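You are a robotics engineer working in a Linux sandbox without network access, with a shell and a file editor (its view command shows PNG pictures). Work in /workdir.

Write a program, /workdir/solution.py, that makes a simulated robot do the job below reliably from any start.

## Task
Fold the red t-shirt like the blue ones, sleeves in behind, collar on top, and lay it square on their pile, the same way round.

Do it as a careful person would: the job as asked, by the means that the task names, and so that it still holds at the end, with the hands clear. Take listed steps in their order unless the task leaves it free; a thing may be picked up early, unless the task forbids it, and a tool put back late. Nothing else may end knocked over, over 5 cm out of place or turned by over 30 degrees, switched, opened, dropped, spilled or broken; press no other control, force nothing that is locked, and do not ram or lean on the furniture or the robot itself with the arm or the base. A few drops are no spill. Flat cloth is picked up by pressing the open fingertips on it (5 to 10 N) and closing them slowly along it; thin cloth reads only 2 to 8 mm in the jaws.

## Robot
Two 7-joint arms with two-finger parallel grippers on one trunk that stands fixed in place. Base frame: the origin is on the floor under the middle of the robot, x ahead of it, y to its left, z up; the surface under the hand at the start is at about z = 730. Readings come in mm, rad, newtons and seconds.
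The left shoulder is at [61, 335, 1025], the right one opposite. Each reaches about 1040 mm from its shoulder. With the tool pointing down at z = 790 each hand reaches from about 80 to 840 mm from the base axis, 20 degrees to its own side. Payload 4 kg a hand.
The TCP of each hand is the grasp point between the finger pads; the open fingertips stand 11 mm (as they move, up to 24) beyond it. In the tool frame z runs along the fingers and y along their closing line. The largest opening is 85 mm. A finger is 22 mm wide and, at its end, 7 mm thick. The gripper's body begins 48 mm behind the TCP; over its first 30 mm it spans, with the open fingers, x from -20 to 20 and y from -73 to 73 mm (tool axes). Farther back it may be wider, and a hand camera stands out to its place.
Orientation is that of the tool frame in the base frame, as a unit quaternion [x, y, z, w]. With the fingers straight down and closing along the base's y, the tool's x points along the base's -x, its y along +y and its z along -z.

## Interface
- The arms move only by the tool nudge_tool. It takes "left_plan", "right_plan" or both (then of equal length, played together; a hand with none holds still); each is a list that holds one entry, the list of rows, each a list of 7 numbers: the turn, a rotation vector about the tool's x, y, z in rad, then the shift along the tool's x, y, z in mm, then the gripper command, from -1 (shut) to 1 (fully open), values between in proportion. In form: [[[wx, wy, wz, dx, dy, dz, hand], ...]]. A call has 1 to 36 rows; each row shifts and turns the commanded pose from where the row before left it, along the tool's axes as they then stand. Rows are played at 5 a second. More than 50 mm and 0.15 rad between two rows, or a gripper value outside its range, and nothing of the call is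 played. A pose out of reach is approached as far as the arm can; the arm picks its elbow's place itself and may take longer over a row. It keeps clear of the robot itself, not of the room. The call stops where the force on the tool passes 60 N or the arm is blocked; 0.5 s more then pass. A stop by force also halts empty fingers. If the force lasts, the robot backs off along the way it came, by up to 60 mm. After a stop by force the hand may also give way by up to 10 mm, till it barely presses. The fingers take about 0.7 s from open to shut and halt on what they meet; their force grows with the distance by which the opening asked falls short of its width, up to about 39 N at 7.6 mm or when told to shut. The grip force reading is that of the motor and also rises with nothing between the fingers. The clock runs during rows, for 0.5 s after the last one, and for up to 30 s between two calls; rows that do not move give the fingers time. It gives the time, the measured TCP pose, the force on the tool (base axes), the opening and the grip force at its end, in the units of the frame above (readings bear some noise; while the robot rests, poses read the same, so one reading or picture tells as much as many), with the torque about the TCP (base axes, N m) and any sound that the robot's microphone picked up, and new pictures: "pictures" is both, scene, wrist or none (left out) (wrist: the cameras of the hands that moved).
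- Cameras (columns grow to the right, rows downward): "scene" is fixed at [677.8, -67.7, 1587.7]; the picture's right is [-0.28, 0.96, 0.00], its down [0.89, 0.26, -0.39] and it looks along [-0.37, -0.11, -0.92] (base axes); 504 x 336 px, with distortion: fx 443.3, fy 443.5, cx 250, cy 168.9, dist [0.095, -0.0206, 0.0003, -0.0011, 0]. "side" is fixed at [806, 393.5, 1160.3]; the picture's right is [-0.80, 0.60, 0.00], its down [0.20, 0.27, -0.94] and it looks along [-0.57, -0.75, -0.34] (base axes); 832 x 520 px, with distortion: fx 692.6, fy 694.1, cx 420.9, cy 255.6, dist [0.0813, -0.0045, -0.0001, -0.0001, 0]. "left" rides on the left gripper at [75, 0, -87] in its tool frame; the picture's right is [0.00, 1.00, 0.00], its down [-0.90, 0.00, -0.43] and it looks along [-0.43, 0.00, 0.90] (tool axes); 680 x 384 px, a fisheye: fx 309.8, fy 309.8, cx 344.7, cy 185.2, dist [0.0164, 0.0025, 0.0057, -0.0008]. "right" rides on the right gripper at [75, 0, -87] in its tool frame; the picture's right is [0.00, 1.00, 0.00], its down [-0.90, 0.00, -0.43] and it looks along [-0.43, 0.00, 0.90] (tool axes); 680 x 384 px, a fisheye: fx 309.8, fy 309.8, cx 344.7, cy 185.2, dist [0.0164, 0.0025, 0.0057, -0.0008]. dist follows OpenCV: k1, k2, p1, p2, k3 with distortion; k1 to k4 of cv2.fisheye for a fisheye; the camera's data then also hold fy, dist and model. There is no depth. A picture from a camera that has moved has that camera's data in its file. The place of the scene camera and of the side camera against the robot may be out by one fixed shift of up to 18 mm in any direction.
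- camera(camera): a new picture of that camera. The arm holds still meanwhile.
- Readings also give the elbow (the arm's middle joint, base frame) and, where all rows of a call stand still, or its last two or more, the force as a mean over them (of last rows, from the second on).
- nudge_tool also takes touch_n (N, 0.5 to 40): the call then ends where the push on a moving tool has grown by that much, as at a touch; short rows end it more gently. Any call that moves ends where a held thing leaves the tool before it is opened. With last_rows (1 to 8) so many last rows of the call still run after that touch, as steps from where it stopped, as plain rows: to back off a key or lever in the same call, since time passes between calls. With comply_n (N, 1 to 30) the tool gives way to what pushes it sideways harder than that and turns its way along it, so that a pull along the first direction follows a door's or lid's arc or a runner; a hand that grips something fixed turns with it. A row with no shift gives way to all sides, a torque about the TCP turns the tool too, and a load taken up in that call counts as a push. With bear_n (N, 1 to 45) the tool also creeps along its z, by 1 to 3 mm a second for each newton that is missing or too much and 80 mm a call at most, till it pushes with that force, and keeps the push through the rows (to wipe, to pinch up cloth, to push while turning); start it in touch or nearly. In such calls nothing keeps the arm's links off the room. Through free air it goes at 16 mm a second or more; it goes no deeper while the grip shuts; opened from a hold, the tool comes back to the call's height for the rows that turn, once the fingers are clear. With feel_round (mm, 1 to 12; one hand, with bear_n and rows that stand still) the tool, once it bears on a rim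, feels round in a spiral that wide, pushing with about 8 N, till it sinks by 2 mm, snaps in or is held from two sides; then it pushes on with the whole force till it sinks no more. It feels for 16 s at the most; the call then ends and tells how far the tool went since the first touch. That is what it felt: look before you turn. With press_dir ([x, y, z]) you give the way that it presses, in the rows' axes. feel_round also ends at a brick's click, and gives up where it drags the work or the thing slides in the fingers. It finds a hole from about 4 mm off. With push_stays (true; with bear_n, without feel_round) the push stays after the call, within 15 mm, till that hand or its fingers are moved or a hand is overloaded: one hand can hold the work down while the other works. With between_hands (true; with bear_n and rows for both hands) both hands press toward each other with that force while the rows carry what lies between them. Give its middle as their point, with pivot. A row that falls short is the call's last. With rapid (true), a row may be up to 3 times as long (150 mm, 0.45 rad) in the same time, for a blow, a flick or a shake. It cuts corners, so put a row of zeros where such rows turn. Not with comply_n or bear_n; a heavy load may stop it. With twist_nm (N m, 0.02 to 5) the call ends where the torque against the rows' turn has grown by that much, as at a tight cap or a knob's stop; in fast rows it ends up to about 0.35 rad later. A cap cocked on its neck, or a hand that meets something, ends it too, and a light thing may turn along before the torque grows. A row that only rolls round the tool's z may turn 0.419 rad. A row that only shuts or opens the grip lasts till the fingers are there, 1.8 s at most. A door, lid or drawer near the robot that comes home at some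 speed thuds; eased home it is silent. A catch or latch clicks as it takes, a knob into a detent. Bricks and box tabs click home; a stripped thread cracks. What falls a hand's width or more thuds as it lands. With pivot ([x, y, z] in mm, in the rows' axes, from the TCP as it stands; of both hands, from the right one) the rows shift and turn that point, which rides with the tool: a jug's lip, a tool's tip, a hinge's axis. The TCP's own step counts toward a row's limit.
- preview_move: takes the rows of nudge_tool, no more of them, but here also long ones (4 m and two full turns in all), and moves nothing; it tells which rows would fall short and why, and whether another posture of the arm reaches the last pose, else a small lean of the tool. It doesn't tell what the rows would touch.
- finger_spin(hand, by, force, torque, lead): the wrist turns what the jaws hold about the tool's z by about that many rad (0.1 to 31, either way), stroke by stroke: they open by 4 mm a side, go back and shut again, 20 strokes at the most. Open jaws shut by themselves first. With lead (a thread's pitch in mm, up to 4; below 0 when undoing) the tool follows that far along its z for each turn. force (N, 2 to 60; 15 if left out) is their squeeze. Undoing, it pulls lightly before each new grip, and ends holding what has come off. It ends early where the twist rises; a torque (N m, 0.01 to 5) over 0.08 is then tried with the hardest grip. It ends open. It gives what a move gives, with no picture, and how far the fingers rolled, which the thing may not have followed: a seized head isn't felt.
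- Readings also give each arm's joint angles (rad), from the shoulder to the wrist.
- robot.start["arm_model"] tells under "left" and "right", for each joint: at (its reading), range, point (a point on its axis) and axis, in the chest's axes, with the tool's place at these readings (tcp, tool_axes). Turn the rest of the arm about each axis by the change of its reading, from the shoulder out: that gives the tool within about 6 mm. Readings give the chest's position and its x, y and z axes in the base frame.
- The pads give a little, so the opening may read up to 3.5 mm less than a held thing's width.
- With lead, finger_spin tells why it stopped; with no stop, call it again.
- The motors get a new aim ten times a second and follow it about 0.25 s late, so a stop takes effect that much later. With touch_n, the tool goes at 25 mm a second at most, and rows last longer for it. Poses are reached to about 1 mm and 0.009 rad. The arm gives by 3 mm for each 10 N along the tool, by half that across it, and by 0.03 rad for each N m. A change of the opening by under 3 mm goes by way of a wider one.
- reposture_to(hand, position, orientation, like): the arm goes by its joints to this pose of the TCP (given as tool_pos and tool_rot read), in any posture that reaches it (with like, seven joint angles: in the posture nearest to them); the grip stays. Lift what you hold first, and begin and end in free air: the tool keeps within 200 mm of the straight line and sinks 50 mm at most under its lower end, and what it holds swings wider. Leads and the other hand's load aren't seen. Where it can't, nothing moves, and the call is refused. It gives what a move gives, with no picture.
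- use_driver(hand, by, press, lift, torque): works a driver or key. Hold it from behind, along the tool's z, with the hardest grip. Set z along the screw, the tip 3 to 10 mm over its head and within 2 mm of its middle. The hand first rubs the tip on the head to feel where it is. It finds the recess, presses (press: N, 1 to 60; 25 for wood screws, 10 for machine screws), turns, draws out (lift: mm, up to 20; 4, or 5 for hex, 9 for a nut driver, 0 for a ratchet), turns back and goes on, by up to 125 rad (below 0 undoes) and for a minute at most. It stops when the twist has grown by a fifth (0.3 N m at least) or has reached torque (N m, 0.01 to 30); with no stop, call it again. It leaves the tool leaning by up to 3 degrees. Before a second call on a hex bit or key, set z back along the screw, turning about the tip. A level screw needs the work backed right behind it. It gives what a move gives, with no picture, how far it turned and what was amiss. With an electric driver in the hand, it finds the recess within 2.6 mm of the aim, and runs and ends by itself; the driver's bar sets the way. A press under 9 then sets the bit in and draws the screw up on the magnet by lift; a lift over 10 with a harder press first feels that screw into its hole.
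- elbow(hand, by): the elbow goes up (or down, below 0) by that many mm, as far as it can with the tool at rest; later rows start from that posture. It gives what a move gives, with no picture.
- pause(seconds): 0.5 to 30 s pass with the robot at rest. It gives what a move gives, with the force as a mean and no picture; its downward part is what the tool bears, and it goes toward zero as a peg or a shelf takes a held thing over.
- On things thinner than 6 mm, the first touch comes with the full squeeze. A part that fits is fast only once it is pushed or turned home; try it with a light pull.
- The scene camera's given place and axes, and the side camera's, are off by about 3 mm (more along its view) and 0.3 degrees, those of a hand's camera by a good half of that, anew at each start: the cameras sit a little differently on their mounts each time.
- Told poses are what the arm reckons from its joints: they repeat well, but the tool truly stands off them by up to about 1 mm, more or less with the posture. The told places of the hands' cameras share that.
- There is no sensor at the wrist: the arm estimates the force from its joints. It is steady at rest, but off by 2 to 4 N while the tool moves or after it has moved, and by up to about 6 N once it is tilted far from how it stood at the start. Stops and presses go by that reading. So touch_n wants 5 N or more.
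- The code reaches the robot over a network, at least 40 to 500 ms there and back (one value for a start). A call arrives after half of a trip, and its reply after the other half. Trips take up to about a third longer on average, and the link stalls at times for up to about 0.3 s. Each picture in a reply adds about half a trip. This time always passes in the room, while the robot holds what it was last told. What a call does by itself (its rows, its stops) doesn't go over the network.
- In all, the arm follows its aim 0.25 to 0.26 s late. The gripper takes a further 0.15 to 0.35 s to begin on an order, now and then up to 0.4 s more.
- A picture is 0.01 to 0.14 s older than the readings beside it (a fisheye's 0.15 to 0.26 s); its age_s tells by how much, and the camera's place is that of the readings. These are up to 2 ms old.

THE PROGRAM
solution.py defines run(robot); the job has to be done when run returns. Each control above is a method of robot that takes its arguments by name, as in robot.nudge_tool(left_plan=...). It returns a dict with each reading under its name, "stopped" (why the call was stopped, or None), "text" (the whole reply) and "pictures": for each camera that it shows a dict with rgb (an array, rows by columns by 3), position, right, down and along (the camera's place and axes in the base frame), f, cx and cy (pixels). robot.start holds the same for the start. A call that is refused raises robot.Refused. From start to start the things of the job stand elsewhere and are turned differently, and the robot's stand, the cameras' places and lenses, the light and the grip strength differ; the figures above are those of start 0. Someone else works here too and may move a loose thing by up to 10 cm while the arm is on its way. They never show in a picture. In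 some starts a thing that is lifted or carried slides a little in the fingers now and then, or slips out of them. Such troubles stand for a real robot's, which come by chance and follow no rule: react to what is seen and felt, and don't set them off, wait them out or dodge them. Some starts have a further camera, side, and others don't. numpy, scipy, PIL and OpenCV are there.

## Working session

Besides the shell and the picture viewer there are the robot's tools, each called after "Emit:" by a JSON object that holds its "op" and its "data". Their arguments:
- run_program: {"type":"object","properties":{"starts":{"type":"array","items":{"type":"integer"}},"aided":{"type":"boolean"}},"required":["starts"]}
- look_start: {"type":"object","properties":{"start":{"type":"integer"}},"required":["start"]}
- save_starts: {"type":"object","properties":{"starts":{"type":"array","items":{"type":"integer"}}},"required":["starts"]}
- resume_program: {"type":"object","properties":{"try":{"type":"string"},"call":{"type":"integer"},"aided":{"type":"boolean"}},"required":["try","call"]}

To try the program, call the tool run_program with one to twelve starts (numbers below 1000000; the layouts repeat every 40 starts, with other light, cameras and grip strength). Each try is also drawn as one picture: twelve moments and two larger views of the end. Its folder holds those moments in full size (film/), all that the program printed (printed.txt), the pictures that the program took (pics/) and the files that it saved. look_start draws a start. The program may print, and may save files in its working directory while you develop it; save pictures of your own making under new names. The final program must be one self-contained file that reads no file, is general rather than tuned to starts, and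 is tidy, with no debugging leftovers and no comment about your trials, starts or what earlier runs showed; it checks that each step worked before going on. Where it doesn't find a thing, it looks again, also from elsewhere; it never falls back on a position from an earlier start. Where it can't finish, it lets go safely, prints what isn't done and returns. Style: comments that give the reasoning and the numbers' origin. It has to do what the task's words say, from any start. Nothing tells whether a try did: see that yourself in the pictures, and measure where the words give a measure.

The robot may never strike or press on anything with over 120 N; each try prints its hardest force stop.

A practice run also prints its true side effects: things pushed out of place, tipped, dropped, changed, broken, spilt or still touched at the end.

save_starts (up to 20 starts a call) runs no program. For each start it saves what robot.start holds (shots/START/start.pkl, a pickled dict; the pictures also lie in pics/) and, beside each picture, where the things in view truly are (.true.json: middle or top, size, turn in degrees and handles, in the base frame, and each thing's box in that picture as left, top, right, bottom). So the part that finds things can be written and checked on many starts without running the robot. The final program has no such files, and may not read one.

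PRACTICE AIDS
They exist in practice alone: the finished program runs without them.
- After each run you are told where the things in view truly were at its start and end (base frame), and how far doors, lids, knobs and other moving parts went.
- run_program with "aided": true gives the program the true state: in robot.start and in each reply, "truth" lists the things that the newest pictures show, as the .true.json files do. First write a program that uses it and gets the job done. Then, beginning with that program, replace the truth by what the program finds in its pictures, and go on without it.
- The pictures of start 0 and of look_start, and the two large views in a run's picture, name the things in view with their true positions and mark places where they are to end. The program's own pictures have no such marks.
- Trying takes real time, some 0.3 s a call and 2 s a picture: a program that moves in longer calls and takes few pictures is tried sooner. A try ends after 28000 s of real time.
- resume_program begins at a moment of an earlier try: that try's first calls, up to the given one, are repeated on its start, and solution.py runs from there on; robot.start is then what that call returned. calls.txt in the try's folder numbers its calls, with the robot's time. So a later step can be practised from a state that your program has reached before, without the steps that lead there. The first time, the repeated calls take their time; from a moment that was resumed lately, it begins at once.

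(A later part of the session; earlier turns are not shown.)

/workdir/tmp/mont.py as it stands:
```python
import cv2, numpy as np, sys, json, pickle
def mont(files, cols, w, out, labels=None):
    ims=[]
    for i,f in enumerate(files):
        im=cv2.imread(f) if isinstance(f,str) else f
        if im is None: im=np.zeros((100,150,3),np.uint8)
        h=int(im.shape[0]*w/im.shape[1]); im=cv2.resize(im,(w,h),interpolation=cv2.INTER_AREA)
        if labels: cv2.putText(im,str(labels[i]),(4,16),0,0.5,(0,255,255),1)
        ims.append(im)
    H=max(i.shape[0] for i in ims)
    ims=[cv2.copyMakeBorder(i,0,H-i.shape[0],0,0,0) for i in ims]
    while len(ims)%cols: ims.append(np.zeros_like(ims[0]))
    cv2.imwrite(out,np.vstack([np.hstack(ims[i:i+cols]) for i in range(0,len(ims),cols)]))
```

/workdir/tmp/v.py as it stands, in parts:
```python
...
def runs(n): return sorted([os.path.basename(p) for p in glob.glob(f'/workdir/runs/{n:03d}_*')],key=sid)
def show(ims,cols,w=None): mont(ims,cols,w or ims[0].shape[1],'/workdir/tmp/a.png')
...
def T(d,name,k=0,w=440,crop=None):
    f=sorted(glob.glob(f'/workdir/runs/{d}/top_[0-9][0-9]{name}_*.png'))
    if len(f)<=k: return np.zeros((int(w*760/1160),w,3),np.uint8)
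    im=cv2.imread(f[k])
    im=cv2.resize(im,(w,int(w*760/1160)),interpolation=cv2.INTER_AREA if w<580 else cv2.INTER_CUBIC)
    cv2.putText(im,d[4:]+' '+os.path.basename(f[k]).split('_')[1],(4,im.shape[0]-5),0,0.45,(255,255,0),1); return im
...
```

```bash
cd /workdir && cat src/e_steps.py src/f_run.py
```

```text
# ---------------------------------------------------------------------------------------------
# The steps
# ---------------------------------------------------------------------------------------------
# Cloth that hangs from the hands is laid flat by lowering them along a 45 degree line: it then
# neither slides nor buckles, and the face that looks the way they go comes to lie downward.
LAYING = 30.0       # mm a row while laying


def spot(hand, at, bench):
    """A pinch at a point. The hand leans about its closing line only, so both fingertips press."""
    height = float(bench.surface(at, margin=25))
    lean = lean_needed(hand, at, height)
    if lean > 50:
        raise Setback(f"the {hand} hand cannot get down to the cloth")
    return plain(hand, at, height + 3) + pose(0, 0, 0, max(lean, 0) * outward(hand, at))


def ridge(hand, at, way, bench, lean=0):
    """A pinch that raises a ridge along `way`, the camera standing out that way too.

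    The hand leans along the ridge by as near to `lean` as reach allows. A lean across it
    lifts one fingertip off the cloth, so that counts five times as much, and stays small.
    """
    height = float(bench.surface(at, margin=15))
    along, across = np.meshgrid(np.arange(-24, 43, 3), np.arange(-14, 15))
    leans = (along + 1j * across) * way
    cost = np.where(in_reach(hand, at, height, leans), np.abs(along - lean) + 5 * np.abs(across), np.inf)
    if np.isinf(cost.min()):
        raise Setback(f"the {hand} hand cannot get down to the cloth")
    return pose(at, height + 3, nearest_turn(angle(way), angle(outward(hand, at))), leans.flat[np.argmin(cost)])


def shortfall(hand, at, height, way):
    """By how far a place must be shifted along `way` for the hand to get there with room to spare."""
    return next((shift for shift in range(0, 600, 10)
                 if np.isfinite(lean_needed(hand, at + shift * way + 25 * outward(hand, at), height))), 600)


def tucked(hand, at, height):
    """A plain pose with a lean that draws the camera back over the fingertips, away from a wall."""
    return plain(hand, at, height) + pose(0, 0, 0, 28 * outward(hand, at))


def abreast(x, y, span, height):
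    """Poses of both hands side by side, the left one at (x, y)."""
    return {"left": plain("left", complex(x, y), height), "right": plain("right", complex(x, y - span), height)}


def span_of(arms):
    left, right = (arms.pose(h) for h in HANDS)
    return np.hypot(*np.abs(left - right)[[AT, HEIGHT]])


def open_out(arms, bench, corner):
    """Take a crumpled shirt by a corner, and work along to a hold on one side's shoulder and hem."""
    # Hung from a hem corner the shirt is 790 mm long, and its lowest point is the opposite sleeve.
    # Drawn over the bench, that point trails last, where the other hand can pinch it.
    hang = complex(bench.near + 320, bench.left - 150)
    hang -= 1j * shortfall("right", hang, 815, -1j)
    arms.pinch({"right": spot("right", corner, bench)},
               others={"left": plain("left", hang - 60 + 340j, 370, OPEN)})
    arms.move({"right": arms.pose("right", up=150)}, {"right": plain("right", hang, 815)}, settle=3)
    view = bench.view(arms.look({"right": plain("right", hang - 600j, 400), "left": eye("left", hang - 110j, 380)})[1:])
    arms.check_hold("right")
    if not view.red.any():
        raise Setback("the shirt's trailing end was not seen")
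    cloth = view.places[view.red]
    tail = inside(cloth, cloth[np.argmax(cloth.imag)])
    view.keep("tail", [tail])  #DEV
    arms.pinch({"left": spot("left", tail, bench)})

    # Stretched between the two, the shirt hangs doubled, and its deeper half (550 mm with the sag)
    # ends in the other sleeve. That is laid out at the near edge, where the left hand reaches best.
    span = min(span_of(arms) + 30, 715)
    x, y = max(bench.near + 50, 330), bench.left - 70
    arms.move({"left": arms.pose("left", up=120)}, abreast(x, y, span, 610), settle=3)
    arms.move(abreast(x + 20, y, span, 540), abreast(x + 410, y, span, 170),
              {"left": tucked("left", complex(x + 480, y - 60), 35)}, step=LAYING)
    arms.check_hold(*HANDS)
    arms.release("left")
    view = bench.view(arms.look({"left": eye("left", complex(x + 170, y - span / 2), 450)}))
    match = match_outline(view)
    held = arms.pose("right")[AT]
    side = min((1, -1), key=lambda side: abs(match.at(HEM_CORNER, side) - held))
    shoulder = match.shoulder_hold(side)
    note("diagonal: score", match.found.sum(), "way", angle(match.way), "side", side, "corner off", abs(match.at(HEM_CORNER, side) - held), "shoulder", shoulder)  #DEV
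    view.keep("diag", [match.at(shoulder, side)] if shoulder else [], match.at(POINTS)[match.found])  #DEV
    if match.found.sum() > 45 and shoulder and abs(match.at(HEM_CORNER, side) - held) < 260:
        arms.pinch({"left": spot("left", match.at(shoulder, side), bench)})
        lay_side(arms, bench, abs(shoulder - HEM_CORNER) - 25)
    else:
        end = held + 110
        arms.move({"right": tucked("right", end, float(bench.surface(end, margin=40)) + 35)}, step=LAYING)
        arms.release("right")


def turn_over(arms, bench, match, side, shoulder):
    """Take up a side that lies flat by its shoulder and hem corner, and lay the shirt out anew."""
    corner = HEM_CORNER + 20 - 20j
    arms.pinch({"left": spot("left", match.at(shoulder, side), bench),
                "right": spot("right", match.at(corner, side), bench)})
    lay_side(arms, bench, abs(shoulder - corner))


def lay_side(arms, bench, span):
    """Lay the shirt, held by one side, from the back toward the robot: its other side comes out flat."""
    y = bench.left - 110
    x = bench.back - 100
    x -= shortfall("left", complex(x, y), 630, -1)
    arms.move({h: arms.pose(h, up=130) for h in HANDS}, abreast(x, y, span, 630), settle=3)
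    # The sleeve hangs 560 mm deep. Only the far half must be flat: over the last stretch the
    # hands draw away from the things on the left, and let the rest sink in folds.
    last = abreast(x - 490, y - 80, span - 80, 30)
    last["right"][HEIGHT] += bench.surface(last["right"][AT], margin=40)
    arms.move(abreast(x - 15, y, span, 565), abreast(x - 350, y, span, 240), last, step=LAYING)
    arms.check_hold(*HANDS)
    arms.release(*HANDS)


class Line:
    """A fold line held taut between the hands, which turn with it so as not to twist the cloth."""

    def __init__(self, arms, stretch, lean=0):
        self.arms, self.lean = arms, lean
        left, right = self.start = np.array([arms.pose(h) for h in HANDS])
        self.middle, self.way = (left[AT] + right[AT]) / 2, unit(left[AT] - right[AT])
        self.span = abs(left[AT] - right[AT]) + stretch

    def at(self, middle, height, way):
        return {hand: pose(middle + end * self.span * way, height, p[ROLL] + angle(way / self.way), -self.lean * way)
                for hand, end, p in zip(HANDS, (0.5, -0.5), self.start)}

    def carry(self, clear, middle, height, way):
        """Lift it straight to `clear`, and take it to hang still at a place, turning in small steps."""
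        parts = np.linspace(0, 1, 5)[1:]
        self.arms.move(self.at(self.middle, clear, self.way),
                       *(self.at(self.middle + (middle - self.middle) * part, clear + (height - clear) * part,
                                 self.way * toward(angle(way / self.way) * part)) for part in parts), settle=4)


def place_for_strip(bench, side, width):
    """The middle and direction with which the strip best fits the free room, aslant.

    Aslant, the hands can take it side by side afterward. Each cost is a trespass in mm, weighted.
    """
    way, x, y = np.meshgrid(toward(np.arange(30, 61, 5)), np.arange(200, 460, 10), np.arange(150, 550, 10))
    way, middle = way.ravel(), (bench.near + x + 1j * (bench.left - y)).ravel()
    outline = (np.linspace(-345, 345, 15)[:, None] + np.array([-0.5j, 0.5j]) * (width + 20)).ravel()
    cloth = middle[:, None] + way[:, None] * outline
    # The holds farthest from their shoulders: the left hand's now, and the right hand's in the cross fold.
    left_far = np.abs(middle + way * (295 + 0.5j * side * width) - SHOULDER["left"])
    right_far = np.abs(middle - way * (25 + 0.4j * width) - SHOULDER["right"])

    def over(excess):
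        return np.maximum(excess, 0).reshape(len(middle), -1).max(axis=1)
    cost = (over(bench.near - 30 - cloth.real) + 3 * over(cloth.real - bench.back + 40)
            + 3 * over(cloth.imag - bench.left - 20) + 0.5 * np.maximum(10 - bench.pile.outside(cloth), 0).sum(axis=1)
            + 0.2 * over(left_far - 800) + 2 * over(left_far - 930) + 1.5 * over(right_far - 725) + 0.2 * angle(way))
    if bench.things.size:
        cost += 2 * over(50 - cKDTree(xy(bench.things)).query(xy(cloth))[0])
    best = np.argmin(cost)
    note("strip at", middle[best] - complex(bench.near, bench.left), angle(way[best]), "cost", cost[best])  #DEV
    return middle[best], way[best]


def fold_lengthwise(arms, bench, match, side):
    """Fold both sides, with their sleeves, in behind, in one move.

    Pinched up along one fold line, that side drops behind the front. The far side hangs lowest:
    it is laid down going backward, and the front is then laid forward over it.
    """
    width = bench.pile.width + 3
    # The shoulder slopes by 0.4 from the neck; the pinch keeps 22 mm below it.
    upper = match.at(-22 - 0.4 * (width / 2 - 78) + 0.5j * width, side)
    # Both fingertips must stand on one level, so the lower pinch keeps off the pile's edge.
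    choices = match.at(np.arange(20 - LENGTH, 100 - LENGTH, 5) + 0.5j * width, side)
    lower = choices[np.argmax(np.minimum(np.abs(bench.pile.outside(choices)), 25))]
    # The cameras stand out toward the collar, where they end on top as the hands lean; unless the wrist can't roll so far.
    camera = match.way * (1 if abs(angle(match.way / outward("left", upper))) < 145 else -1)
    note("J pinch", upper, lower, "u", ((lower - match.origin) / match.way).real, "off pile", bench.pile.outside(lower))  #DEV
    arms.pinch({"left": ridge("left", upper, camera, bench), "right": ridge("right", lower, match.way, bench)})
    line = Line(arms, stretch=10)
    middle, way = place_for_strip(bench, side, width)
    forward = 1j * side * way
    end = middle + forward * width / 2 + way * (LENGTH / 2 + ((line.middle - match.origin) / match.way).real)
    # The sleeve's tip hangs 363 mm and half the width below the hands. They turn back where the
    # far fold line has reached the bench: 25 mm beyond it and 15 mm higher, as the cloth bends in a curve.
    turning = end - forward * (width + 25)
    line.carry(250, turning + forward * 235, width + 250, way)
    arms.move(line.at(turning, width + 15, way), line.at(end - forward * 25, 25, way),
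              {**line.at(end, 8, way), "step": 14}, step=28)
    arms.check_hold(*HANDS)
    arms.release(*HANDS)


def fold_across(arms, bench, view, strip):
    """Pinch the strip up where its cross fold belongs, and lay it on the pile, the hem end beneath."""
    pile, length = bench.pile, bench.pile.length + 5
    own = strip.local(view.places[view.red])
    fold = own.real.max() - length
    across = own.imag[np.abs(own.real - fold) < 15]
    # Both hands lean to the right: that keeps the right one's camera off the wall beside the pile.
    arms.pinch({hand: ridge(hand, strip.middle + strip.way * complex(fold, edge), -1j * strip.way, bench, lean=21)
                for hand, edge in zip(HANDS, (across.max() - 24, across.min() + 24))})
    line = Line(arms, stretch=4, lean=30)
    way = 1j * pile.way
    end = pile.middle - pile.way * length / 2
    hang = end + pile.way * (length + 45)
    height = bench.pile_top + length + 40
    # Where the left hand can't reach, the shirt is laid short of the pile and drawn on afterward.
    short = way * max(shortfall("left", at + way * line.span / 2, up, way) for at, up in ((hang, height), (end, 50)))
    note("cross: short", abs(short), "span", line.span)  #DEV
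    line.carry(height, hang + short, height, way)
    arms.move(line.at(end + short + pile.way * 25, bench.pile_top + 35, way),
              {**line.at(end + short, bench.pile_top + 17, way), "step": 14}, step=28)
    arms.check_hold(*HANDS)
    arms.release(*HANDS)


def draw_square(arms, bench, packet):
    """Draw the folded shirt toward its place by the middle of the edge that leads."""
    pile = bench.pile
    error = (pile.middle - packet.middle) / packet.way
    if abs(error.imag) > abs(error.real):
        grip = 1j * np.sign(error.imag) * (packet.width / 2 - 26)
    else:
        grip = np.sign(error.real) * (packet.length / 2 - 26)
    at, to = packet.middle + packet.way * grip, pile.middle + pile.way * grip
    arms.pinch({"right": ridge("right", at, 1j * packet.way, bench, lean=-6)})
    held = arms.pose("right")
    arms.move({"right": held + pose(0, 8, 0)}, {"right": held + pose(to - at, 8, angle(pile.way / packet.way))}, step=15)
    arms.check_hold("right")
    arms.release("right")


def let_go(arms, bench):
    """After a setback: put down what the hands still hold, over the free room, and get clear."""
    holding = [h for h in HANDS if arms.holds(h)]
    empty = [h for h in HANDS if h not in holding]
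    try:
        if empty:
            arms.move({h: arms.pose(h, up=max(0, 200 - arms.pose(h)[HEIGHT].real), gap=OPEN) for h in empty})
        if holding:
            now = np.array([arms.pose(h) for h in holding])
            shift = complex(bench.near + 330, bench.left - 300) - now[:, AT].mean()
            shift -= 1j * max(0, (now[:, AT] + shift).imag.max() - bench.left + 110)
            aside = {h: plain(h, complex(380, SHOULDER[h].imag + (150 if h == "left" else -50)), 400, OPEN) for h in empty}
            arms.move({**aside, **{h: plain(h, p[AT] + shift, max(p[HEIGHT].real, 150)) for h, p in zip(holding, now)}},
                      {h: plain(h, p[AT] + shift, 90) for h, p in zip(holding, now)})
    except Setback as why:
        print(f"While putting the shirt down, {why}.")
        note("let_go:", why)  #DEV
    try:
        arms.release(*(holding or HANDS))
    except Setback as why:
        print(f"While letting go, {why}.")
        note("let_go2:", why)  #DEV


# ---------------------------------------------------------------------------------------------
# Choosing the step
# ---------------------------------------------------------------------------------------------
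def misfit(packet, pile):
    """The most by which a corner of the folded shirt lies off the pile's, along or across it."""
    return np.abs(xy((packet.corners() - pile.corners()) / pile.way)).max()


def take_step(arms, bench, rounds):
    """Look, and take the step that fits what is seen. True if none is needed any more."""
    view = bench.survey()
    if view.red.sum() * CELL ** 2 < 120 ** 2:
        raise Setback("the red shirt was not seen on the bench")
    pile = bench.pile
    box = Box.around(view.places[view.red])
    fills = view.red.sum() * CELL ** 2 / (box.length * box.width)
    mark, shows = view.print_on(view.red)
    box = box._replace(way=box.way * (1 if box.local(mark).real * (box.length - 2 * abs(PRINT)) > 0 else -1))
    note("SEE box", box.middle, angle(box.way), box.length, box.width, "fills", round(float(fills), 3) * 100, "print", box.local(mark), shows * 100)  #DEV

    if shows > 0.7 and fills > 0.86 and abs(box.width - pile.width) < 30 and abs(box.local(mark).imag) < 22:
        if abs(box.length - pile.length) < 30:
            view.keep("packet", [*pile.corners()], box.corners())  #DEV
            note("PACKET misfit", misfit(box, pile), (box.corners() - pile.corners()) / pile.way)  #DEV
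            if misfit(box, pile) < 18:
                return True
            draw_square(arms, bench, box)
            return False
        if abs(box.length - LENGTH) < 60 and -20 < angle(box.way) < 75:
            view.keep("strip", [mark], box.corners())  #DEV
            note("CROSS")  #DEV
            fold_across(arms, bench, view, box)
            return False

    match = match_outline(view)
    side = max((1, -1), key=lambda side: match.shows(side, "side", "sleeve", "shoulder"))
    corner = match.shows(side, near=HEM_CORNER)
    shoulder = match.shoulder_hold(side)
    front = view.print_on(view.red, near=match.at(PRINT))[1]
    note("MATCH score", match.found.sum(), "way", angle(match.way), "side", side, "corner", corner * 100, "shoulder", shoulder, "front", front * 100, {e: int(100 * match.shows(side, e)) for e in ("hem", "side", "armpit", "cuff", "sleeve", "shoulder", "neck")})  #DEV
    view.keep("see", [match.at(PRINT)], match.at(POINTS)[match.found])  #DEV
    flat = match.found.sum() > 70
    if flat and shoulder and 15 < angle(match.way) < 150:
        if front > 0.3 and match.shows(side, "side") > 0.5 and match.shows(side, "shoulder") > 0.5:
            note("JFOLD")  #DEV
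            fold_lengthwise(arms, bench, match, side)
            return False
        if corner > 0.5:
            note("TURN")  #DEV
            turn_over(arms, bench, match, side, shoulder)
            return False
    # A true hem corner is the best to begin with. Mere tips are taken in turn, lest a bad one be tried for ever.
    corners = [match.at(HEM_CORNER + 18 - 18j, s) for s in (side, -side) if flat and match.shows(s, near=HEM_CORNER) > 0.6]
    tips = tips_of(view)
    tips = tips[rounds[0] % 2:] + tips
    rounds[0] += 1
    reachable = [at for at in corners + tips if lean_needed("right", at, 0) < 45 and at.real > bench.near + 20]
    if not reachable:
        raise Setback("no corner of the shirt is within reach")
    note("OPEN", reachable[0], len(corners))  #DEV
    open_out(arms, bench, reachable[0])
    return False


def run(robot):
    arms = Arms(robot)
    try:
        bench = Bench(arms)
    except Setback as why:
        print(f"The shirt is not folded: {why}.")
        return
    rounds = [0]
    for _ in range(STEPS):
        try:
            if take_step(arms, bench, rounds):
                print("The red shirt lies folded on the pile.")
                note("DONE")  #DEV
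                return
        except Setback as why:
            print(f"Trying again, since {why}.")
            note("SETBACK", why)  #DEV
            let_go(arms, bench)
    print("The red shirt does not lie folded on the pile: it did not come right in the steps allowed.")
STEPS = 4  #DEV
```

```bash
cd /workdir && cat tmp/v.py && ls runs | tail -30 && for s in 17 8; do echo "== $s"; grep -v -E "truth|^pile|^bench|stops so far" runs/013_start$s/log.txt | cut -c1-170 | head -70; done
```

```text
import sys,glob,os; sys.path.insert(0,'/workdir/tmp')
from mont import *
from geo import *
exec(open('/workdir/dev/known.py').read())
def pics(d,c='*'): return [f for f in sorted(glob.glob(f'/workdir/runs/{d}/pics/*_{c}.png')) if 'scene' not in f and 'side' not in f or c in('scene','side')]
def sid(d): return int(d.split('start')[1].split('_')[0])%40
def top(d,i=-1,c='*',res=2,z=732):
    f=pics(d,c)[i]; k=KNOWN[sid(d)][1]; b=dict(x0=k[0]-220,x1=k[0]+600,y0=k[1]-1000,y1=k[1]+120,res=res)
    im=grid(ortho(load(f),z=z,**b),**b); cv2.putText(im,d+' '+os.path.basename(f),(30,im.shape[0]-8),0,0.5,(255,255,0),1); return im
def raw(d,i=-1,c='*'):
    f=pics(d,c)[i]; im=cv2.imread(f); cv2.putText(im,d+' '+os.path.basename(f),(30,im.shape[0]-8),0,0.6,(255,255,0),1); return im
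def runs(n): return sorted([os.path.basename(p) for p in glob.glob(f'/workdir/runs/{n:03d}_*')],key=sid)
def show(ims,cols,w=None): mont(ims,cols,w or ims[0].shape[1],'/workdir/tmp/a.png')
def tops(d,name,scale=1.0,g=True):
    f=sorted(glob.glob(f'/workdir/runs/{d}/top_{name}_*.png'))
    if not f: return np.zeros((380,550,3),np.uint8)
    f=f[0]; x1,y1=map(int,f[:-4].split('_')[-2:]); im=cv2.imread(f); res=2/scale
    im=cv2.resize(im,None,fx=scale,fy=scale,interpolation=cv2.INTER_CUBIC if scale>1 else cv2.INTER_AREA)
    if g: grid(im,x0=x1-im.shape[0]*res+res,x1=x1,y0=y1-im.shape[1]*res+res,y1=y1,res=res)
    cv2.putText(im,d+' '+name,(30,im.shape[0]-8),0,0.5,(255,255,0),1); return im
def T(d,name,k=0,w=440,crop=None):
    f=sorted(glob.glob(f'/workdir/runs/{d}/top_[0-9][0-9]{name}_*.png'))
    if len(f)<=k: return np.zeros((int(w*760/1160),w,3),np.uint8)
    im=cv2.imread(f[k])
    im=cv2.resize(im,(w,int(w*760/1160)),interpolation=cv2.INTER_AREA if w<580 else cv2.INTER_CUBIC)
    cv2.putText(im,d[4:]+' '+os.path.basename(f[k]).split('_')[1],(4,im.shape[0]-5),0,0.45,(255,255,0),1); return im
def seq(d,w=440):
    n=len(glob.glob(f'/workdir/runs/{d}/top_*.png')); return [T(d,'*',k,w) for k in range(n) if 'wide' not in sorted(glob.glob(f'/workdir/runs/{d}/top_*.png'))[k]]
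007_start7
008_start0
009_start0
010_start0
011_start0
011_start1
012_start0
012_start1
012_start10
012_start12
012_start14
012_start17
012_start19
012_start2
012_start34
012_start4
012_start6
012_start8
013_start0
013_start10
013_start14
013_start17
013_start19
013_start20
013_start26
013_start34
013_start4
013_start6
013_start7
013_start8
== 17
  #1 repos t=7.4 real=6 L(351,335,467) r0 l13 o85.1 F2 sw8 R(460,-595,278) r-180 l0 o85.1 F2 sw56
  #2 repos t=15.5 real=13 L(352,335,467) r0 l13 o85.1 F3 sw8 R(351,-335,467) r-0 l13 o85.1 F1 sw3
  #3 nudge t=17.1 real=21 L(351,335,468) r0 l13 o85.1 F2 sw8 R(352,-335,466) r0 l13 o85.1 F1 sw3
  #4 nudge t=20.7 real=28 L(693,335,461) r-0 l19 o85.1 F2 sw7 R(692,-335,459) r0 l19 o85.1 F2 sw3
  #5 nudge t=25.1 real=36 L(380,23,398) r-44 l13 o85.1 F1 sw20 R(371,-443,396) r-19 l13 o85.1 F2 sw9
  #6 nudge t=28.5 real=43 L(676,30,390) r-27 l19 o85.1 F2 sw20 R(688,-449,394) r-10 l16 o85.1 F2 sw6
  #7 nudge t=32.1 real=50 L(382,21,397) r-44 l13 o85.1 F2 sw21 R(370,-446,397) r-19 l13 o85.1 F2 sw10
  #8 nudge t=35.5 real=56 L(676,28,390) r-26 l19 o85.1 F2 sw19 R(688,-450,394) r-11 l16 o85.1 F2 sw6
SEE box (469.6-203.1j) -138.2 272.4 219.4 fills 70.8 print (-9.5+11j) 17.2
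MATCH score 36 way -157.9 side -1 corner 64.3 shoulder None front 0.0 {'hem': 60, 'side': 36, 'armpit': 0, 'cuff': 0, 'sleeve': 0, 'shoulder': 0, 'neck': 0}
OPEN (379.8-273.5j) 0
  #9 nudge t=40.1 real=77 L(507,400,371) r8 l0 o85.1 F1 sw9 R(380,-275,15) r11 l0 o34.8 F4 sw11
  #10 nudge t=44.9 real=199 L(507,400,371) r8 l0 o85.1 F2 sw9 R(381,-274,8) r11 l0 o7.3 F8 sw10
  #11 nudge t=50.7 real=359 L(507,400,371) r8 l0 o85.1 F2 sw9 R(569,62,809) r38 l70 o6.8 F4 sw18
  #12 nudge t=55.5 real=489 L(527,-21,258) r-37 l13 o85.1 F2 sw44 R(567,-541,402) r-22 l2 o6.4 F2 sw5
  #13 nudge t=59.5 real=571 L(564,-318,15) r-52 l20 o35.6 F1 sw30 R(567,-540,402) r-22 l2 o6.4 F2 sw5
  #14 nudge t=63.7 real=670 L(571,-325,7) r-52 l21 o2.9 F9 sw26 R(566,-540,402) r-22 l2 o6.4 F1 sw5
  #15 nudge t=69.1 real=811 L(333,135,608) r-36 l25 o2.9 F2 sw15 R(330,-339,609) r-1 l28 o6.4 F1 sw19
  #16 nudge t=75.5 real=876 L(811,81,36) r-19 l28 o2.9 F1 sw15 R(740,-340,169) r-1 l0 o6.4 F2 sw9
  #17 nudge t=78.6 real=909 L(811,80,164) r-19 l28 o31.7 F2 sw14 R(740,-340,169) r-1 l0 o6.4 F1 sw9
  #18 nudge t=82.7 real=959 L(465,-67,327) r-45 l13 o85.1 F2 sw27 R(740,-340,169) r-1 l0 o6.4 F0 sw9
diagonal: score 89 way 94.6 side -1 corner off 249.7 shoulder None
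  #19 nudge t=85.5 real=999 L(465,-67,327) r-45 l13 o85.1 F1 sw27 R(849,-340,35) r-0 l28 o6.4 F2 sw13
  #20 nudge t=88.6 real=1040 L(465,-67,327) r-45 l13 o85.1 F2 sw27 R(849,-341,163) r-0 l28 o32.3 F2 sw13
  #21 nudge t=93.3 real=1047 L(382,22,398) r-44 l13 o85.1 F2 sw14 R(369,-445,396) r-20 l13 o84.7 F1 sw2
  #22 nudge t=96.8 real=1052 L(675,29,390) r-27 l19 o85.1 F3 sw11 R(688,-450,393) r-10 l16 o84.7 F2 sw5
SEE box (677.4-115.9j) 113.3 638.1 486.9 fills 71.7 print (374.4+576.2j) 0.0
MATCH score 103 way 97.3 side 1 corner 7.1 shoulder (-71.2+200.2j) front 0.0 {'hem': 0, 'side': 70, 'armpit': 83, 'cuff': 94, 'sleeve': 95, 'shoulder': 94, 'neck': 80}
OPEN (377.2+25.3j) 0
  #23 nudge t=102.3 real=1062 L(506,400,370) r8 l0 o85.1 F2 sw5 R(378,25,14) r49 l0 o34.8 F1 sw57
  #24 nudge t=107.1 real=1120 L(506,399,370) r8 l0 o85.1 F1 sw5 R(379,26,5) r49 l0 o4.8 F9 sw57
  #25 nudge t=112.7 real=1206 L(506,400,370) r8 l0 o85.1 F1 sw5 R(569,57,811) r38 l70 o4.4 F3 sw21
  #26 nudge t=117.4 real=1270 L(527,-21,257) r-37 l13 o85.1 F1 sw30 R(565,-539,399) r-22 l2 o4.0 F2 sw4
  #27 nudge t=120.9 real=1308 L(652,-118,15) r-37 l6 o34.8 F0 sw18 R(565,-539,399) r-22 l2 o4.0 F1 sw4
  #28 nudge t=124.5 real=1354 L(653,-121,7) r-38 l6 o2.9 F9 sw19 R(564,-539,399) r-22 l2 o4.0 F1 sw4
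  #29 nudge t=128.8 real=1446 L(392,90,515) r-36 l14 o2.9 F3 sw8 R(374,-482,571) r-26 l19 o4.0 F1 sw3
     > stopped in row 17 (left hand): the force on the tool passed its limit at 60 N (the readings are from after the stop); the commanded pose is now the measured one
SETBACK a move was stopped: stopped in row 17 (left hand): the force on the tool passed its limit at 60 N (the readings are from after the stop); the commanded pose is no
  #30 nudge t=131.8 real=1554 L(586,99,371) r-25 l3 o2.9 F3 sw13 R(568,-472,403) r-15 l8 o4.0 F1 sw2
     > stopped in row 11 (right hand): the force on the tool passed its limit at 60 N (the readings are from after the stop); the commanded pose is now the measured one
let_go: a move was stopped: stopped in row 11 (right hand): the force on the tool passed its limit at 60 N (the readings are from after the stop); the commanded pose is n
  #31 nudge t=134.3 real=1643 L(588,99,497) r-25 l18 o31.9 F2 sw11 R(567,-471,534) r-15 l18 o31.9 F1 sw2
  #32 nudge t=137.7 real=1759 L(381,23,397) r-44 l13 o85.1 F2 sw15 R(371,-445,397) r-20 l13 o84.7 F1 sw3
  #33 nudge t=141.1 real=1886 L(676,28,388) r-26 l19 o85.1 F2 sw12 R(687,-449,393) r-10 l16 o84.7 F1 sw4
SEE box (526-191.2j) 85.8 677.4 256.9 fills 73.2 print (152.5+538.5j) 0.0
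MATCH score 68 way -4.4 side -1 corner 100.0 shoulder None front 0.0 {'hem': 100, 'side': 36, 'armpit': 0, 'cuff': 0, 'sleeve': 0, 'shoulder': 0, 'neck': 0}
OPEN (400.2-425.9j) 0
  #34 nudge t=145.6 real=1956 L(505,400,371) r8 l0 o85.1 F0 sw2 R(399,-426,63) r-15 l1 o35.2 F3 sw3
     > stopped in row 14 (right hand): the force on the tool passed its limit at 60 N (the readings are from after the stop); the commanded pose is now the measured one
SETBACK a move was stopped: stopped in row 14 (right hand): the force on the tool passed its limit at 60 N (the readings are from after the stop); the commanded pose is n
  #35 nudge t=147.4 real=1965 L(505,400,371) r8 l0 o85.1 F0 sw2 R(399,-426,201) r-15 l0 o85.1 F1 sw1
  #36 nudge t=150.2 real=1967 L(505,400,501) r8 l10 o31.7 F2 sw2 R(399,-425,330) r-15 l1 o31.9 F0 sw2
  #37 nudge t=153.7 real=1973 L(382,21,399) r-44 l13 o85.1 F2 sw22 R(370,-446,397) r-20 l13 o85.1 F1 sw4
  #38 nudge t=157.2 real=1977 L(676,28,390) r-27 l19 o85.1 F2 sw21 R(688,-449,394) r-10 l16 o85.1 F1 sw3
SEE box (526-193j) 85.1 685.6 259.5 fills 72.3 print (147.5+540.5j) 0.0
MATCH score 63 way 87.1 side -1 corner 32.1 shoulder None front 0.0 {'hem': 53, 'side': 90, 'armpit': 0, 'cuff': 0, 'sleeve': 0, 'shoulder': 0, 'neck': 0}
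OPEN (563.5-515.1j) 0
  #39 nudge t=161.9 real=1989 L(505,400,370) r8 l0 o85.1 F2 sw8 R(564,-515,49) r-20 l0 o34.8 F3 sw4
  #40 nudge t=165.4 real=2023 L(505,400,370) r8 l0 o85.1 F2 sw7 R(566,-512,48) r-20 l0 o5.9 F11 sw4
  #41 nudge t=171.6 real=2094 L(505,400,370) r8 l0 o85.1 F2 sw8 R(570,59,810) r38 l69 o2.4 F4 sw20
  #42 nudge t=176.4 real=2159 L(528,-21,255) r-37 l13 o85.1 F1 sw43 R(568,-540,400) r-22 l2 o2.4 F1 sw3
  #43 nudge t=179.4 real=2191 L(564,-4,16) r-34 l0 o35.2 F1 sw42 R(568,-540,399) r-22 l2 o2.4 F1 sw3
  #44 nudge t=183.0 real=2222 L(565,-9,4) r-34 l1 o7.3 F10 sw43 R(568,-540,400) r-22 l2 o2.4 F1 sw3
  #45 nudge t=187.8 real=2277 L(328,136,605) r-36 l25 o3.5 F2 sw21 R(330,-550,610) r-39 l26 o2.4 F2 sw10
  #46 nudge t=194.3 real=2348 L(812,80,36) r-19 l29 o3.5 F2 sw19 R(742,-555,170) r-18 l6 o2.4 F1 sw5
  #47 nudge t=196.7 real=2372 L(813,81,166) r-19 l28 o31.7 F2 sw19 R(742,-555,170) r-18 l6 o2.4 F2 sw5
  #48 nudge t=200.2 real=2406 L(470,-169,328) r-51 l13 o85.1 F1 sw33 R(742,-555,170) r-18 l6 o2.4 F2 sw5
diagonal: score 91 way -141.1 side 1 corner off 608.7 shoulder None
  #49 nudge t=203.6 real=2433 L(470,-169,327) r-51 l13 o85.1 F2 sw32 R(851,-555,34) r-16 l28 o2.4 F2 sw4
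  #50 nudge t=206.1 real=2446 L(470,-169,327) r-51 l13 o85.1 F2 sw32 R(852,-556,166) r-16 l28 o32.3 F2 sw4
== 8
  #1 repos t=8.0 real=7 L(351,335,467) r-0 l13 o85.1 F3 sw7 R(513,-178,259) r180 l0 o85.1 F1 sw108
  #2 repos t=16.1 real=15 L(351,335,467) r-0 l13 o85.1 F1 sw7 R(351,-335,467) r-0 l13 o85.1 F2 sw8
  #3 nudge t=17.4 real=22 L(352,335,467) r0 l13 o85.1 F1 sw5 R(352,-335,466) r-0 l13 o85.1 F1 sw8
  #4 nudge t=20.8 real=29 L(692,336,461) r-0 l19 o85.1 F2 sw5 R(692,-334,458) r0 l19 o85.1 F4 sw6
  #5 nudge t=24.3 real=37 L(420,306,396) r-4 l13 o85.1 F2 sw2 R(423,-168,396) r25 l13 o85.1 F2 sw3
  #6 nudge t=27.2 real=43 L(718,306,390) r-3 l19 o85.1 F3 sw7 R(722,-169,390) r14 l19 o85.1 F2 sw13
  #7 nudge t=30.3 real=50 L(419,301,397) r-5 l13 o85.1 F2 sw3 R(424,-171,397) r24 l13 o85.1 F2 sw3
  #8 nudge t=33.1 real=56 L(719,303,390) r-3 l19 o85.1 F1 sw7 R(721,-172,389) r14 l19 o85.1 F3 sw13
SEE box (496.5+33.7j) -138.8 267.9 221.8 fills 72.3 print (-99.7-17.6j) 17.6
MATCH score 40 way 132.2 side -1 corner 0.0 shoulder (-71.2+200.2j) front 0.0 {'hem': 0, 'side': 0, 'armpit': 83, 'cuff': 94, 'sleeve': 52, 'shoulder': 35, 'neck': 0}
OPEN (407.8-33.7j) 0
  #9 nudge t=37.3 real=78 L(558,650,369) r32 l2 o85.1 F2 sw6 R(409,-33,14) r41 l0 o35.2 F1 sw41
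  #10 nudge t=40.9 real=190 L(558,650,369) r32 l2 o85.1 F2 sw6 R(410,-30,7) r41 l1 o8.1 F10 sw40
  #11 nudge t=47.1 real=385 L(558,650,369) r32 l2 o85.1 F3 sw6 R(624,315,805) r49 l95 o8.1 F4 sw21
SETBACK the right hand did not get to its place
  #12 nudge t=48.1 real=408 L(558,650,369) r32 l2 o85.1 F2 sw6 R(624,315,806) r49 l95 o8.1 F4 sw22
  #13 nudge t=53.4 real=601 L(380,485,400) r25 l0 o85.1 F2 sw1 R(629,161,92) r41 l16 o7.6 F2 sw32
  #14 nudge t=55.5 real=656 L(380,485,400) r25 l0 o85.1 F2 sw1 R(630,161,221) r41 l16 o31.5 F1 sw24
  #15 nudge t=58.7 real=677 L(420,302,398) r-5 l13 o85.1 F2 sw7 R(423,-172,396) r24 l13 o85.1 F2 sw2
  #16 nudge t=61.6 real=683 L(718,303,389) r-3 l19 o85.1 F2 sw18 R(721,-174,391) r14 l19 o85.1 F0 sw8
SEE box (649.7+186.9j) -83.8 232.3 217.4 fills 79.5 print (-84.5+16j) 9.2
MATCH score 35 way 9.8 side -1 corner 67.9 shoulder None front 0.0 {'hem': 70, 'side': 28, 'armpit': 0, 'cuff': 0, 'sleeve': 0, 'shoulder': 0, 'neck': 0}
OPEN (607.2+274.4j) 0
  #17 nudge t=66.2 real=717 L(560,651,370) r32 l2 o85.1 F3 sw7 R(609,276,22) r48 l20 o35.2 F7 sw17
  #18 nudge t=69.7 real=842 L(560,651,370) r32 l2 o85.1 F1 sw7 R(613,276,20) r48 l21 o2.1 F8 sw17
  #19 nudge t=74.9 real=906 L(560,651,370) r32 l2 o85.1 F3 sw6 R(620,316,804) r50 l95 o2.1 F5 sw16
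  #20 nudge t=79.5 real=960 L(572,212,256) r-13 l13 o85.1 F2 sw32 R(617,-288,400) r4 l27 o2.1 F2 sw20
  #21 nudge t=82.9 real=1000 L(573,-69,15) r-39 l0 o35.6 F0 sw48 R(617,-288,400) r4 l27 o2.1 F3 sw20
  #22 nudge t=86.3 real=1060 L(574,-71,4) r-39 l0 o3.9 F7 sw49 R(617,-288,400) r4 l27 o2.1 F3 sw20
  #23 nudge t=91.5 real=1126 L(348,390,605) r11 l26 o3.9 F2 sw6 R(349,-91,610) r40 l24 o2.1 F4 sw2
  #24 nudge t=97.7 real=1201 L(827,329,34) r-0 l28 o3.9 F1 sw2 R(759,-92,171) r19 l10 o2.1 F2 sw30
  #25 nudge t=100.6 real=1236 L(828,329,163) r-0 l28 o32.0 F3 sw1 R(759,-93,171) r19 l10 o2.1 F3 sw30
  #26 nudge t=104.5 real=1278 L(473,168,327) r-23 l13 o85.1 F3 sw8 R(759,-93,171) r19 l10 o2.1 F1 sw30
diagonal: score 68 way 156.9 side 1 corner off 162.4 shoulder None
  #27 nudge t=107.1 real=1304 L(473,168,327) r-23 l13 o85.1 F2 sw8 R(870,-92,36) r17 l28 o1.6 F1 sw39
  #28 nudge t=109.5 real=1320 L(473,168,327) r-23 l13 o85.1 F3 sw8 R(869,-92,165) r17 l28 o31.5 F3 sw32
  #29 nudge t=113.0 real=1325 L(419,302,397) r-5 l13 o85.1 F2 sw1 R(424,-172,396) r24 l13 o85.1 F2 sw5
  #30 nudge t=116.1 real=1329 L(718,303,388) r-3 l19 o85.1 F2 sw3 R(721,-174,389) r14 l19 o85.1 F2 sw33
SEE box (663.2+103.2j) -88.9 492.7 410.4 fills 74.2 print (82.4+192j) 29.7
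MATCH score 70 way 117.1 side -1 corner 0.0 shoulder (-71.2+200.2j) front 0.0 {'hem': 0, 'side': 28, 'armpit': 0, 'cuff': 100, 'sleeve': 47, 'shoulder': 100, 'neck': 100}
OPEN (652.9-119.9j) 0
  #31 nudge t=120.2 real=1338 L(557,650,368) r33 l2 o85.1 F3 sw13 R(653,-120,15) r20 l0 o35.2 F1 sw57
  #32 nudge t=123.5 real=1379 L(557,650,369) r33 l2 o85.1 F2 sw13 R(656,-119,6) r20 l0 o6.0 F8 sw56
  #33 nudge t=129.5 real=1451 L(557,650,369) r33 l2 o85.1 F2 sw13 R(619,311,808) r49 l96 o5.5 F4 sw34
  #34 nudge t=134.6 real=1519 L(572,212,257) r-13 l13 o85.1 F1 sw13 R(623,-288,399) r5 l28 o4.8 F2 sw61
  #35 nudge t=137.6 real=1547 L(667,58,15) r-25 l0 o35.2 F3 sw17 R(623,-288,399) r5 l28 o4.8 F3 sw61
  #36 nudge t=141.2 real=1591 L(669,56,5) r-25 l0 o3.7 F8 sw17 R(622,-288,399) r5 l28 o4.8 F3 sw61
  #37 nudge t=146.2 real=1661 L(348,389,605) r11 l26 o3.7 F2 sw16 R(348,-165,610) r31 l26 o4.8 F2 sw68
  #38 nudge t=152.5 real=1736 L(830,330,37) r-0 l28 o3.7 F3 sw15 R(759,-165,170) r14 l6 o4.8 F2 sw51
  #39 nudge t=154.7 real=1766 L(829,331,166) r-0 l28 o32.4 F1 sw18 R(759,-165,170) r14 l6 o4.8 F2 sw51
  #40 nudge t=157.9 real=1810 L(474,135,325) r-26 l13 o85.1 F2 sw2 R(759,-164,169) r14 l6 o4.8 F3 sw54
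diagonal: score 105 way 3.0 side -1 corner off 373.9 shoulder None
  #41 nudge t=160.4 real=1847 L(474,135,325) r-26 l13 o85.1 F2 sw2 R(868,-164,35) r12 l28 o4.8 F2 sw80
  #42 nudge t=162.4 real=1872 L(474,135,325) r-26 l13 o85.1 F3 sw2 R(868,-164,164) r12 l28 o31.5 F4 sw75
  #43 nudge t=165.9 real=1885 L(420,302,397) r-6 l13 o85.1 F1 sw5 R(423,-173,395) r24 l14 o85.1 F1 sw18
  #44 nudge t=168.8 real=1890 L(718,304,389) r-2 l19 o85.1 F1 sw21 R(721,-174,389) r14 l19 o85.1 F2 sw68
  #45 repos t=172.1 real=1892 L(718,304,389) r-2 l19 o85.1 F1 sw21 R(721,-173,389) r14 l19 o85.1 F1 sw4
SEE box (629.7+81.8j) -87.0 571.0 520.4 fills 77.9 print (48.4-633.1j) 0.0
MATCH score 148 way 94.0 side 1 corner 92.9 shoulder None front 0.0 {'hem': 96, 'side': 98, 'armpit': 0, 'cuff': 0, 'sleeve': 0, 'shoulder': 0, 'neck': 0}
OPEN (410-117.7j) 2
  #46 nudge t=176.0 real=1896 L(560,651,369) r32 l3 o85.1 F3 sw26 R(410,-117,47) r32 l0 o35.2 F1 sw21
  #47 nudge t=179.3 real=1910 L(560,651,369) r32 l3 o85.1 F3 sw26 R(411,-117,16) r32 l0 o0.0 F1 sw20
SETBACK the right hand holds no cloth
  #48 nudge t=181.1 real=1923 L(560,651,369) r32 l3 o85.1 F2 sw26 R(411,-117,201) r32 l0 o85.1 F2 sw17
  #49 nudge t=182.7 real=1925 L(560,651,499) r32 l18 o31.5 F2 sw20 R(411,-116,331) r32 l0 o32.0 F1 sw13
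```

```bash
cd /workdir && cat > tmp/s1.py <<'E'
from v import *
R=runs(13)
show([T(d,'diag',0,440) for d in R],4)
E
cd tmp && python3 s1.py && cd .. && for d in $(ls runs | grep ^013); do echo $d $(grep -m1 "^diagonal" runs/$d/log.txt); done
```

```text
013_start0 diagonal: score 84 way 132.5 side 1 corner off 168.0 shoulder (-71.2+200.2j)
013_start10 diagonal: score 85 way 132.8 side 1 corner off 170.6 shoulder (-71.2+200.2j)
013_start14 diagonal: score 103 way 10.9 side -1 corner off 312.7 shoulder None
013_start17 diagonal: score 89 way 94.6 side -1 corner off 249.7 shoulder None
013_start19 diagonal: score 88 way 131.2 side 1 corner off 109.7 shoulder (-71.2+200.2j)
013_start20 diagonal: score 93 way 130.9 side 1 corner off 95.3 shoulder (-71.2+200.2j)
013_start26 diagonal: score 92 way 148.1 side 1 corner off 198.3 shoulder (-71.2+200.2j)
013_start34 diagonal: score 81 way 132.0 side 1 corner off 160.6 shoulder (-71.2+200.2j)
013_start4 diagonal: score 66 way 154.5 side 1 corner off 169.2 shoulder None
013_start6 diagonal: score 69 way -27.3 side -1 corner off 748.0 shoulder (-71.2+200.2j)
013_start7 diagonal: score 75 way -12.4 side -1 corner off 362.3 shoulder None
013_start8 diagonal: score 68 way 156.9 side 1 corner off 162.4 shoulder None
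```

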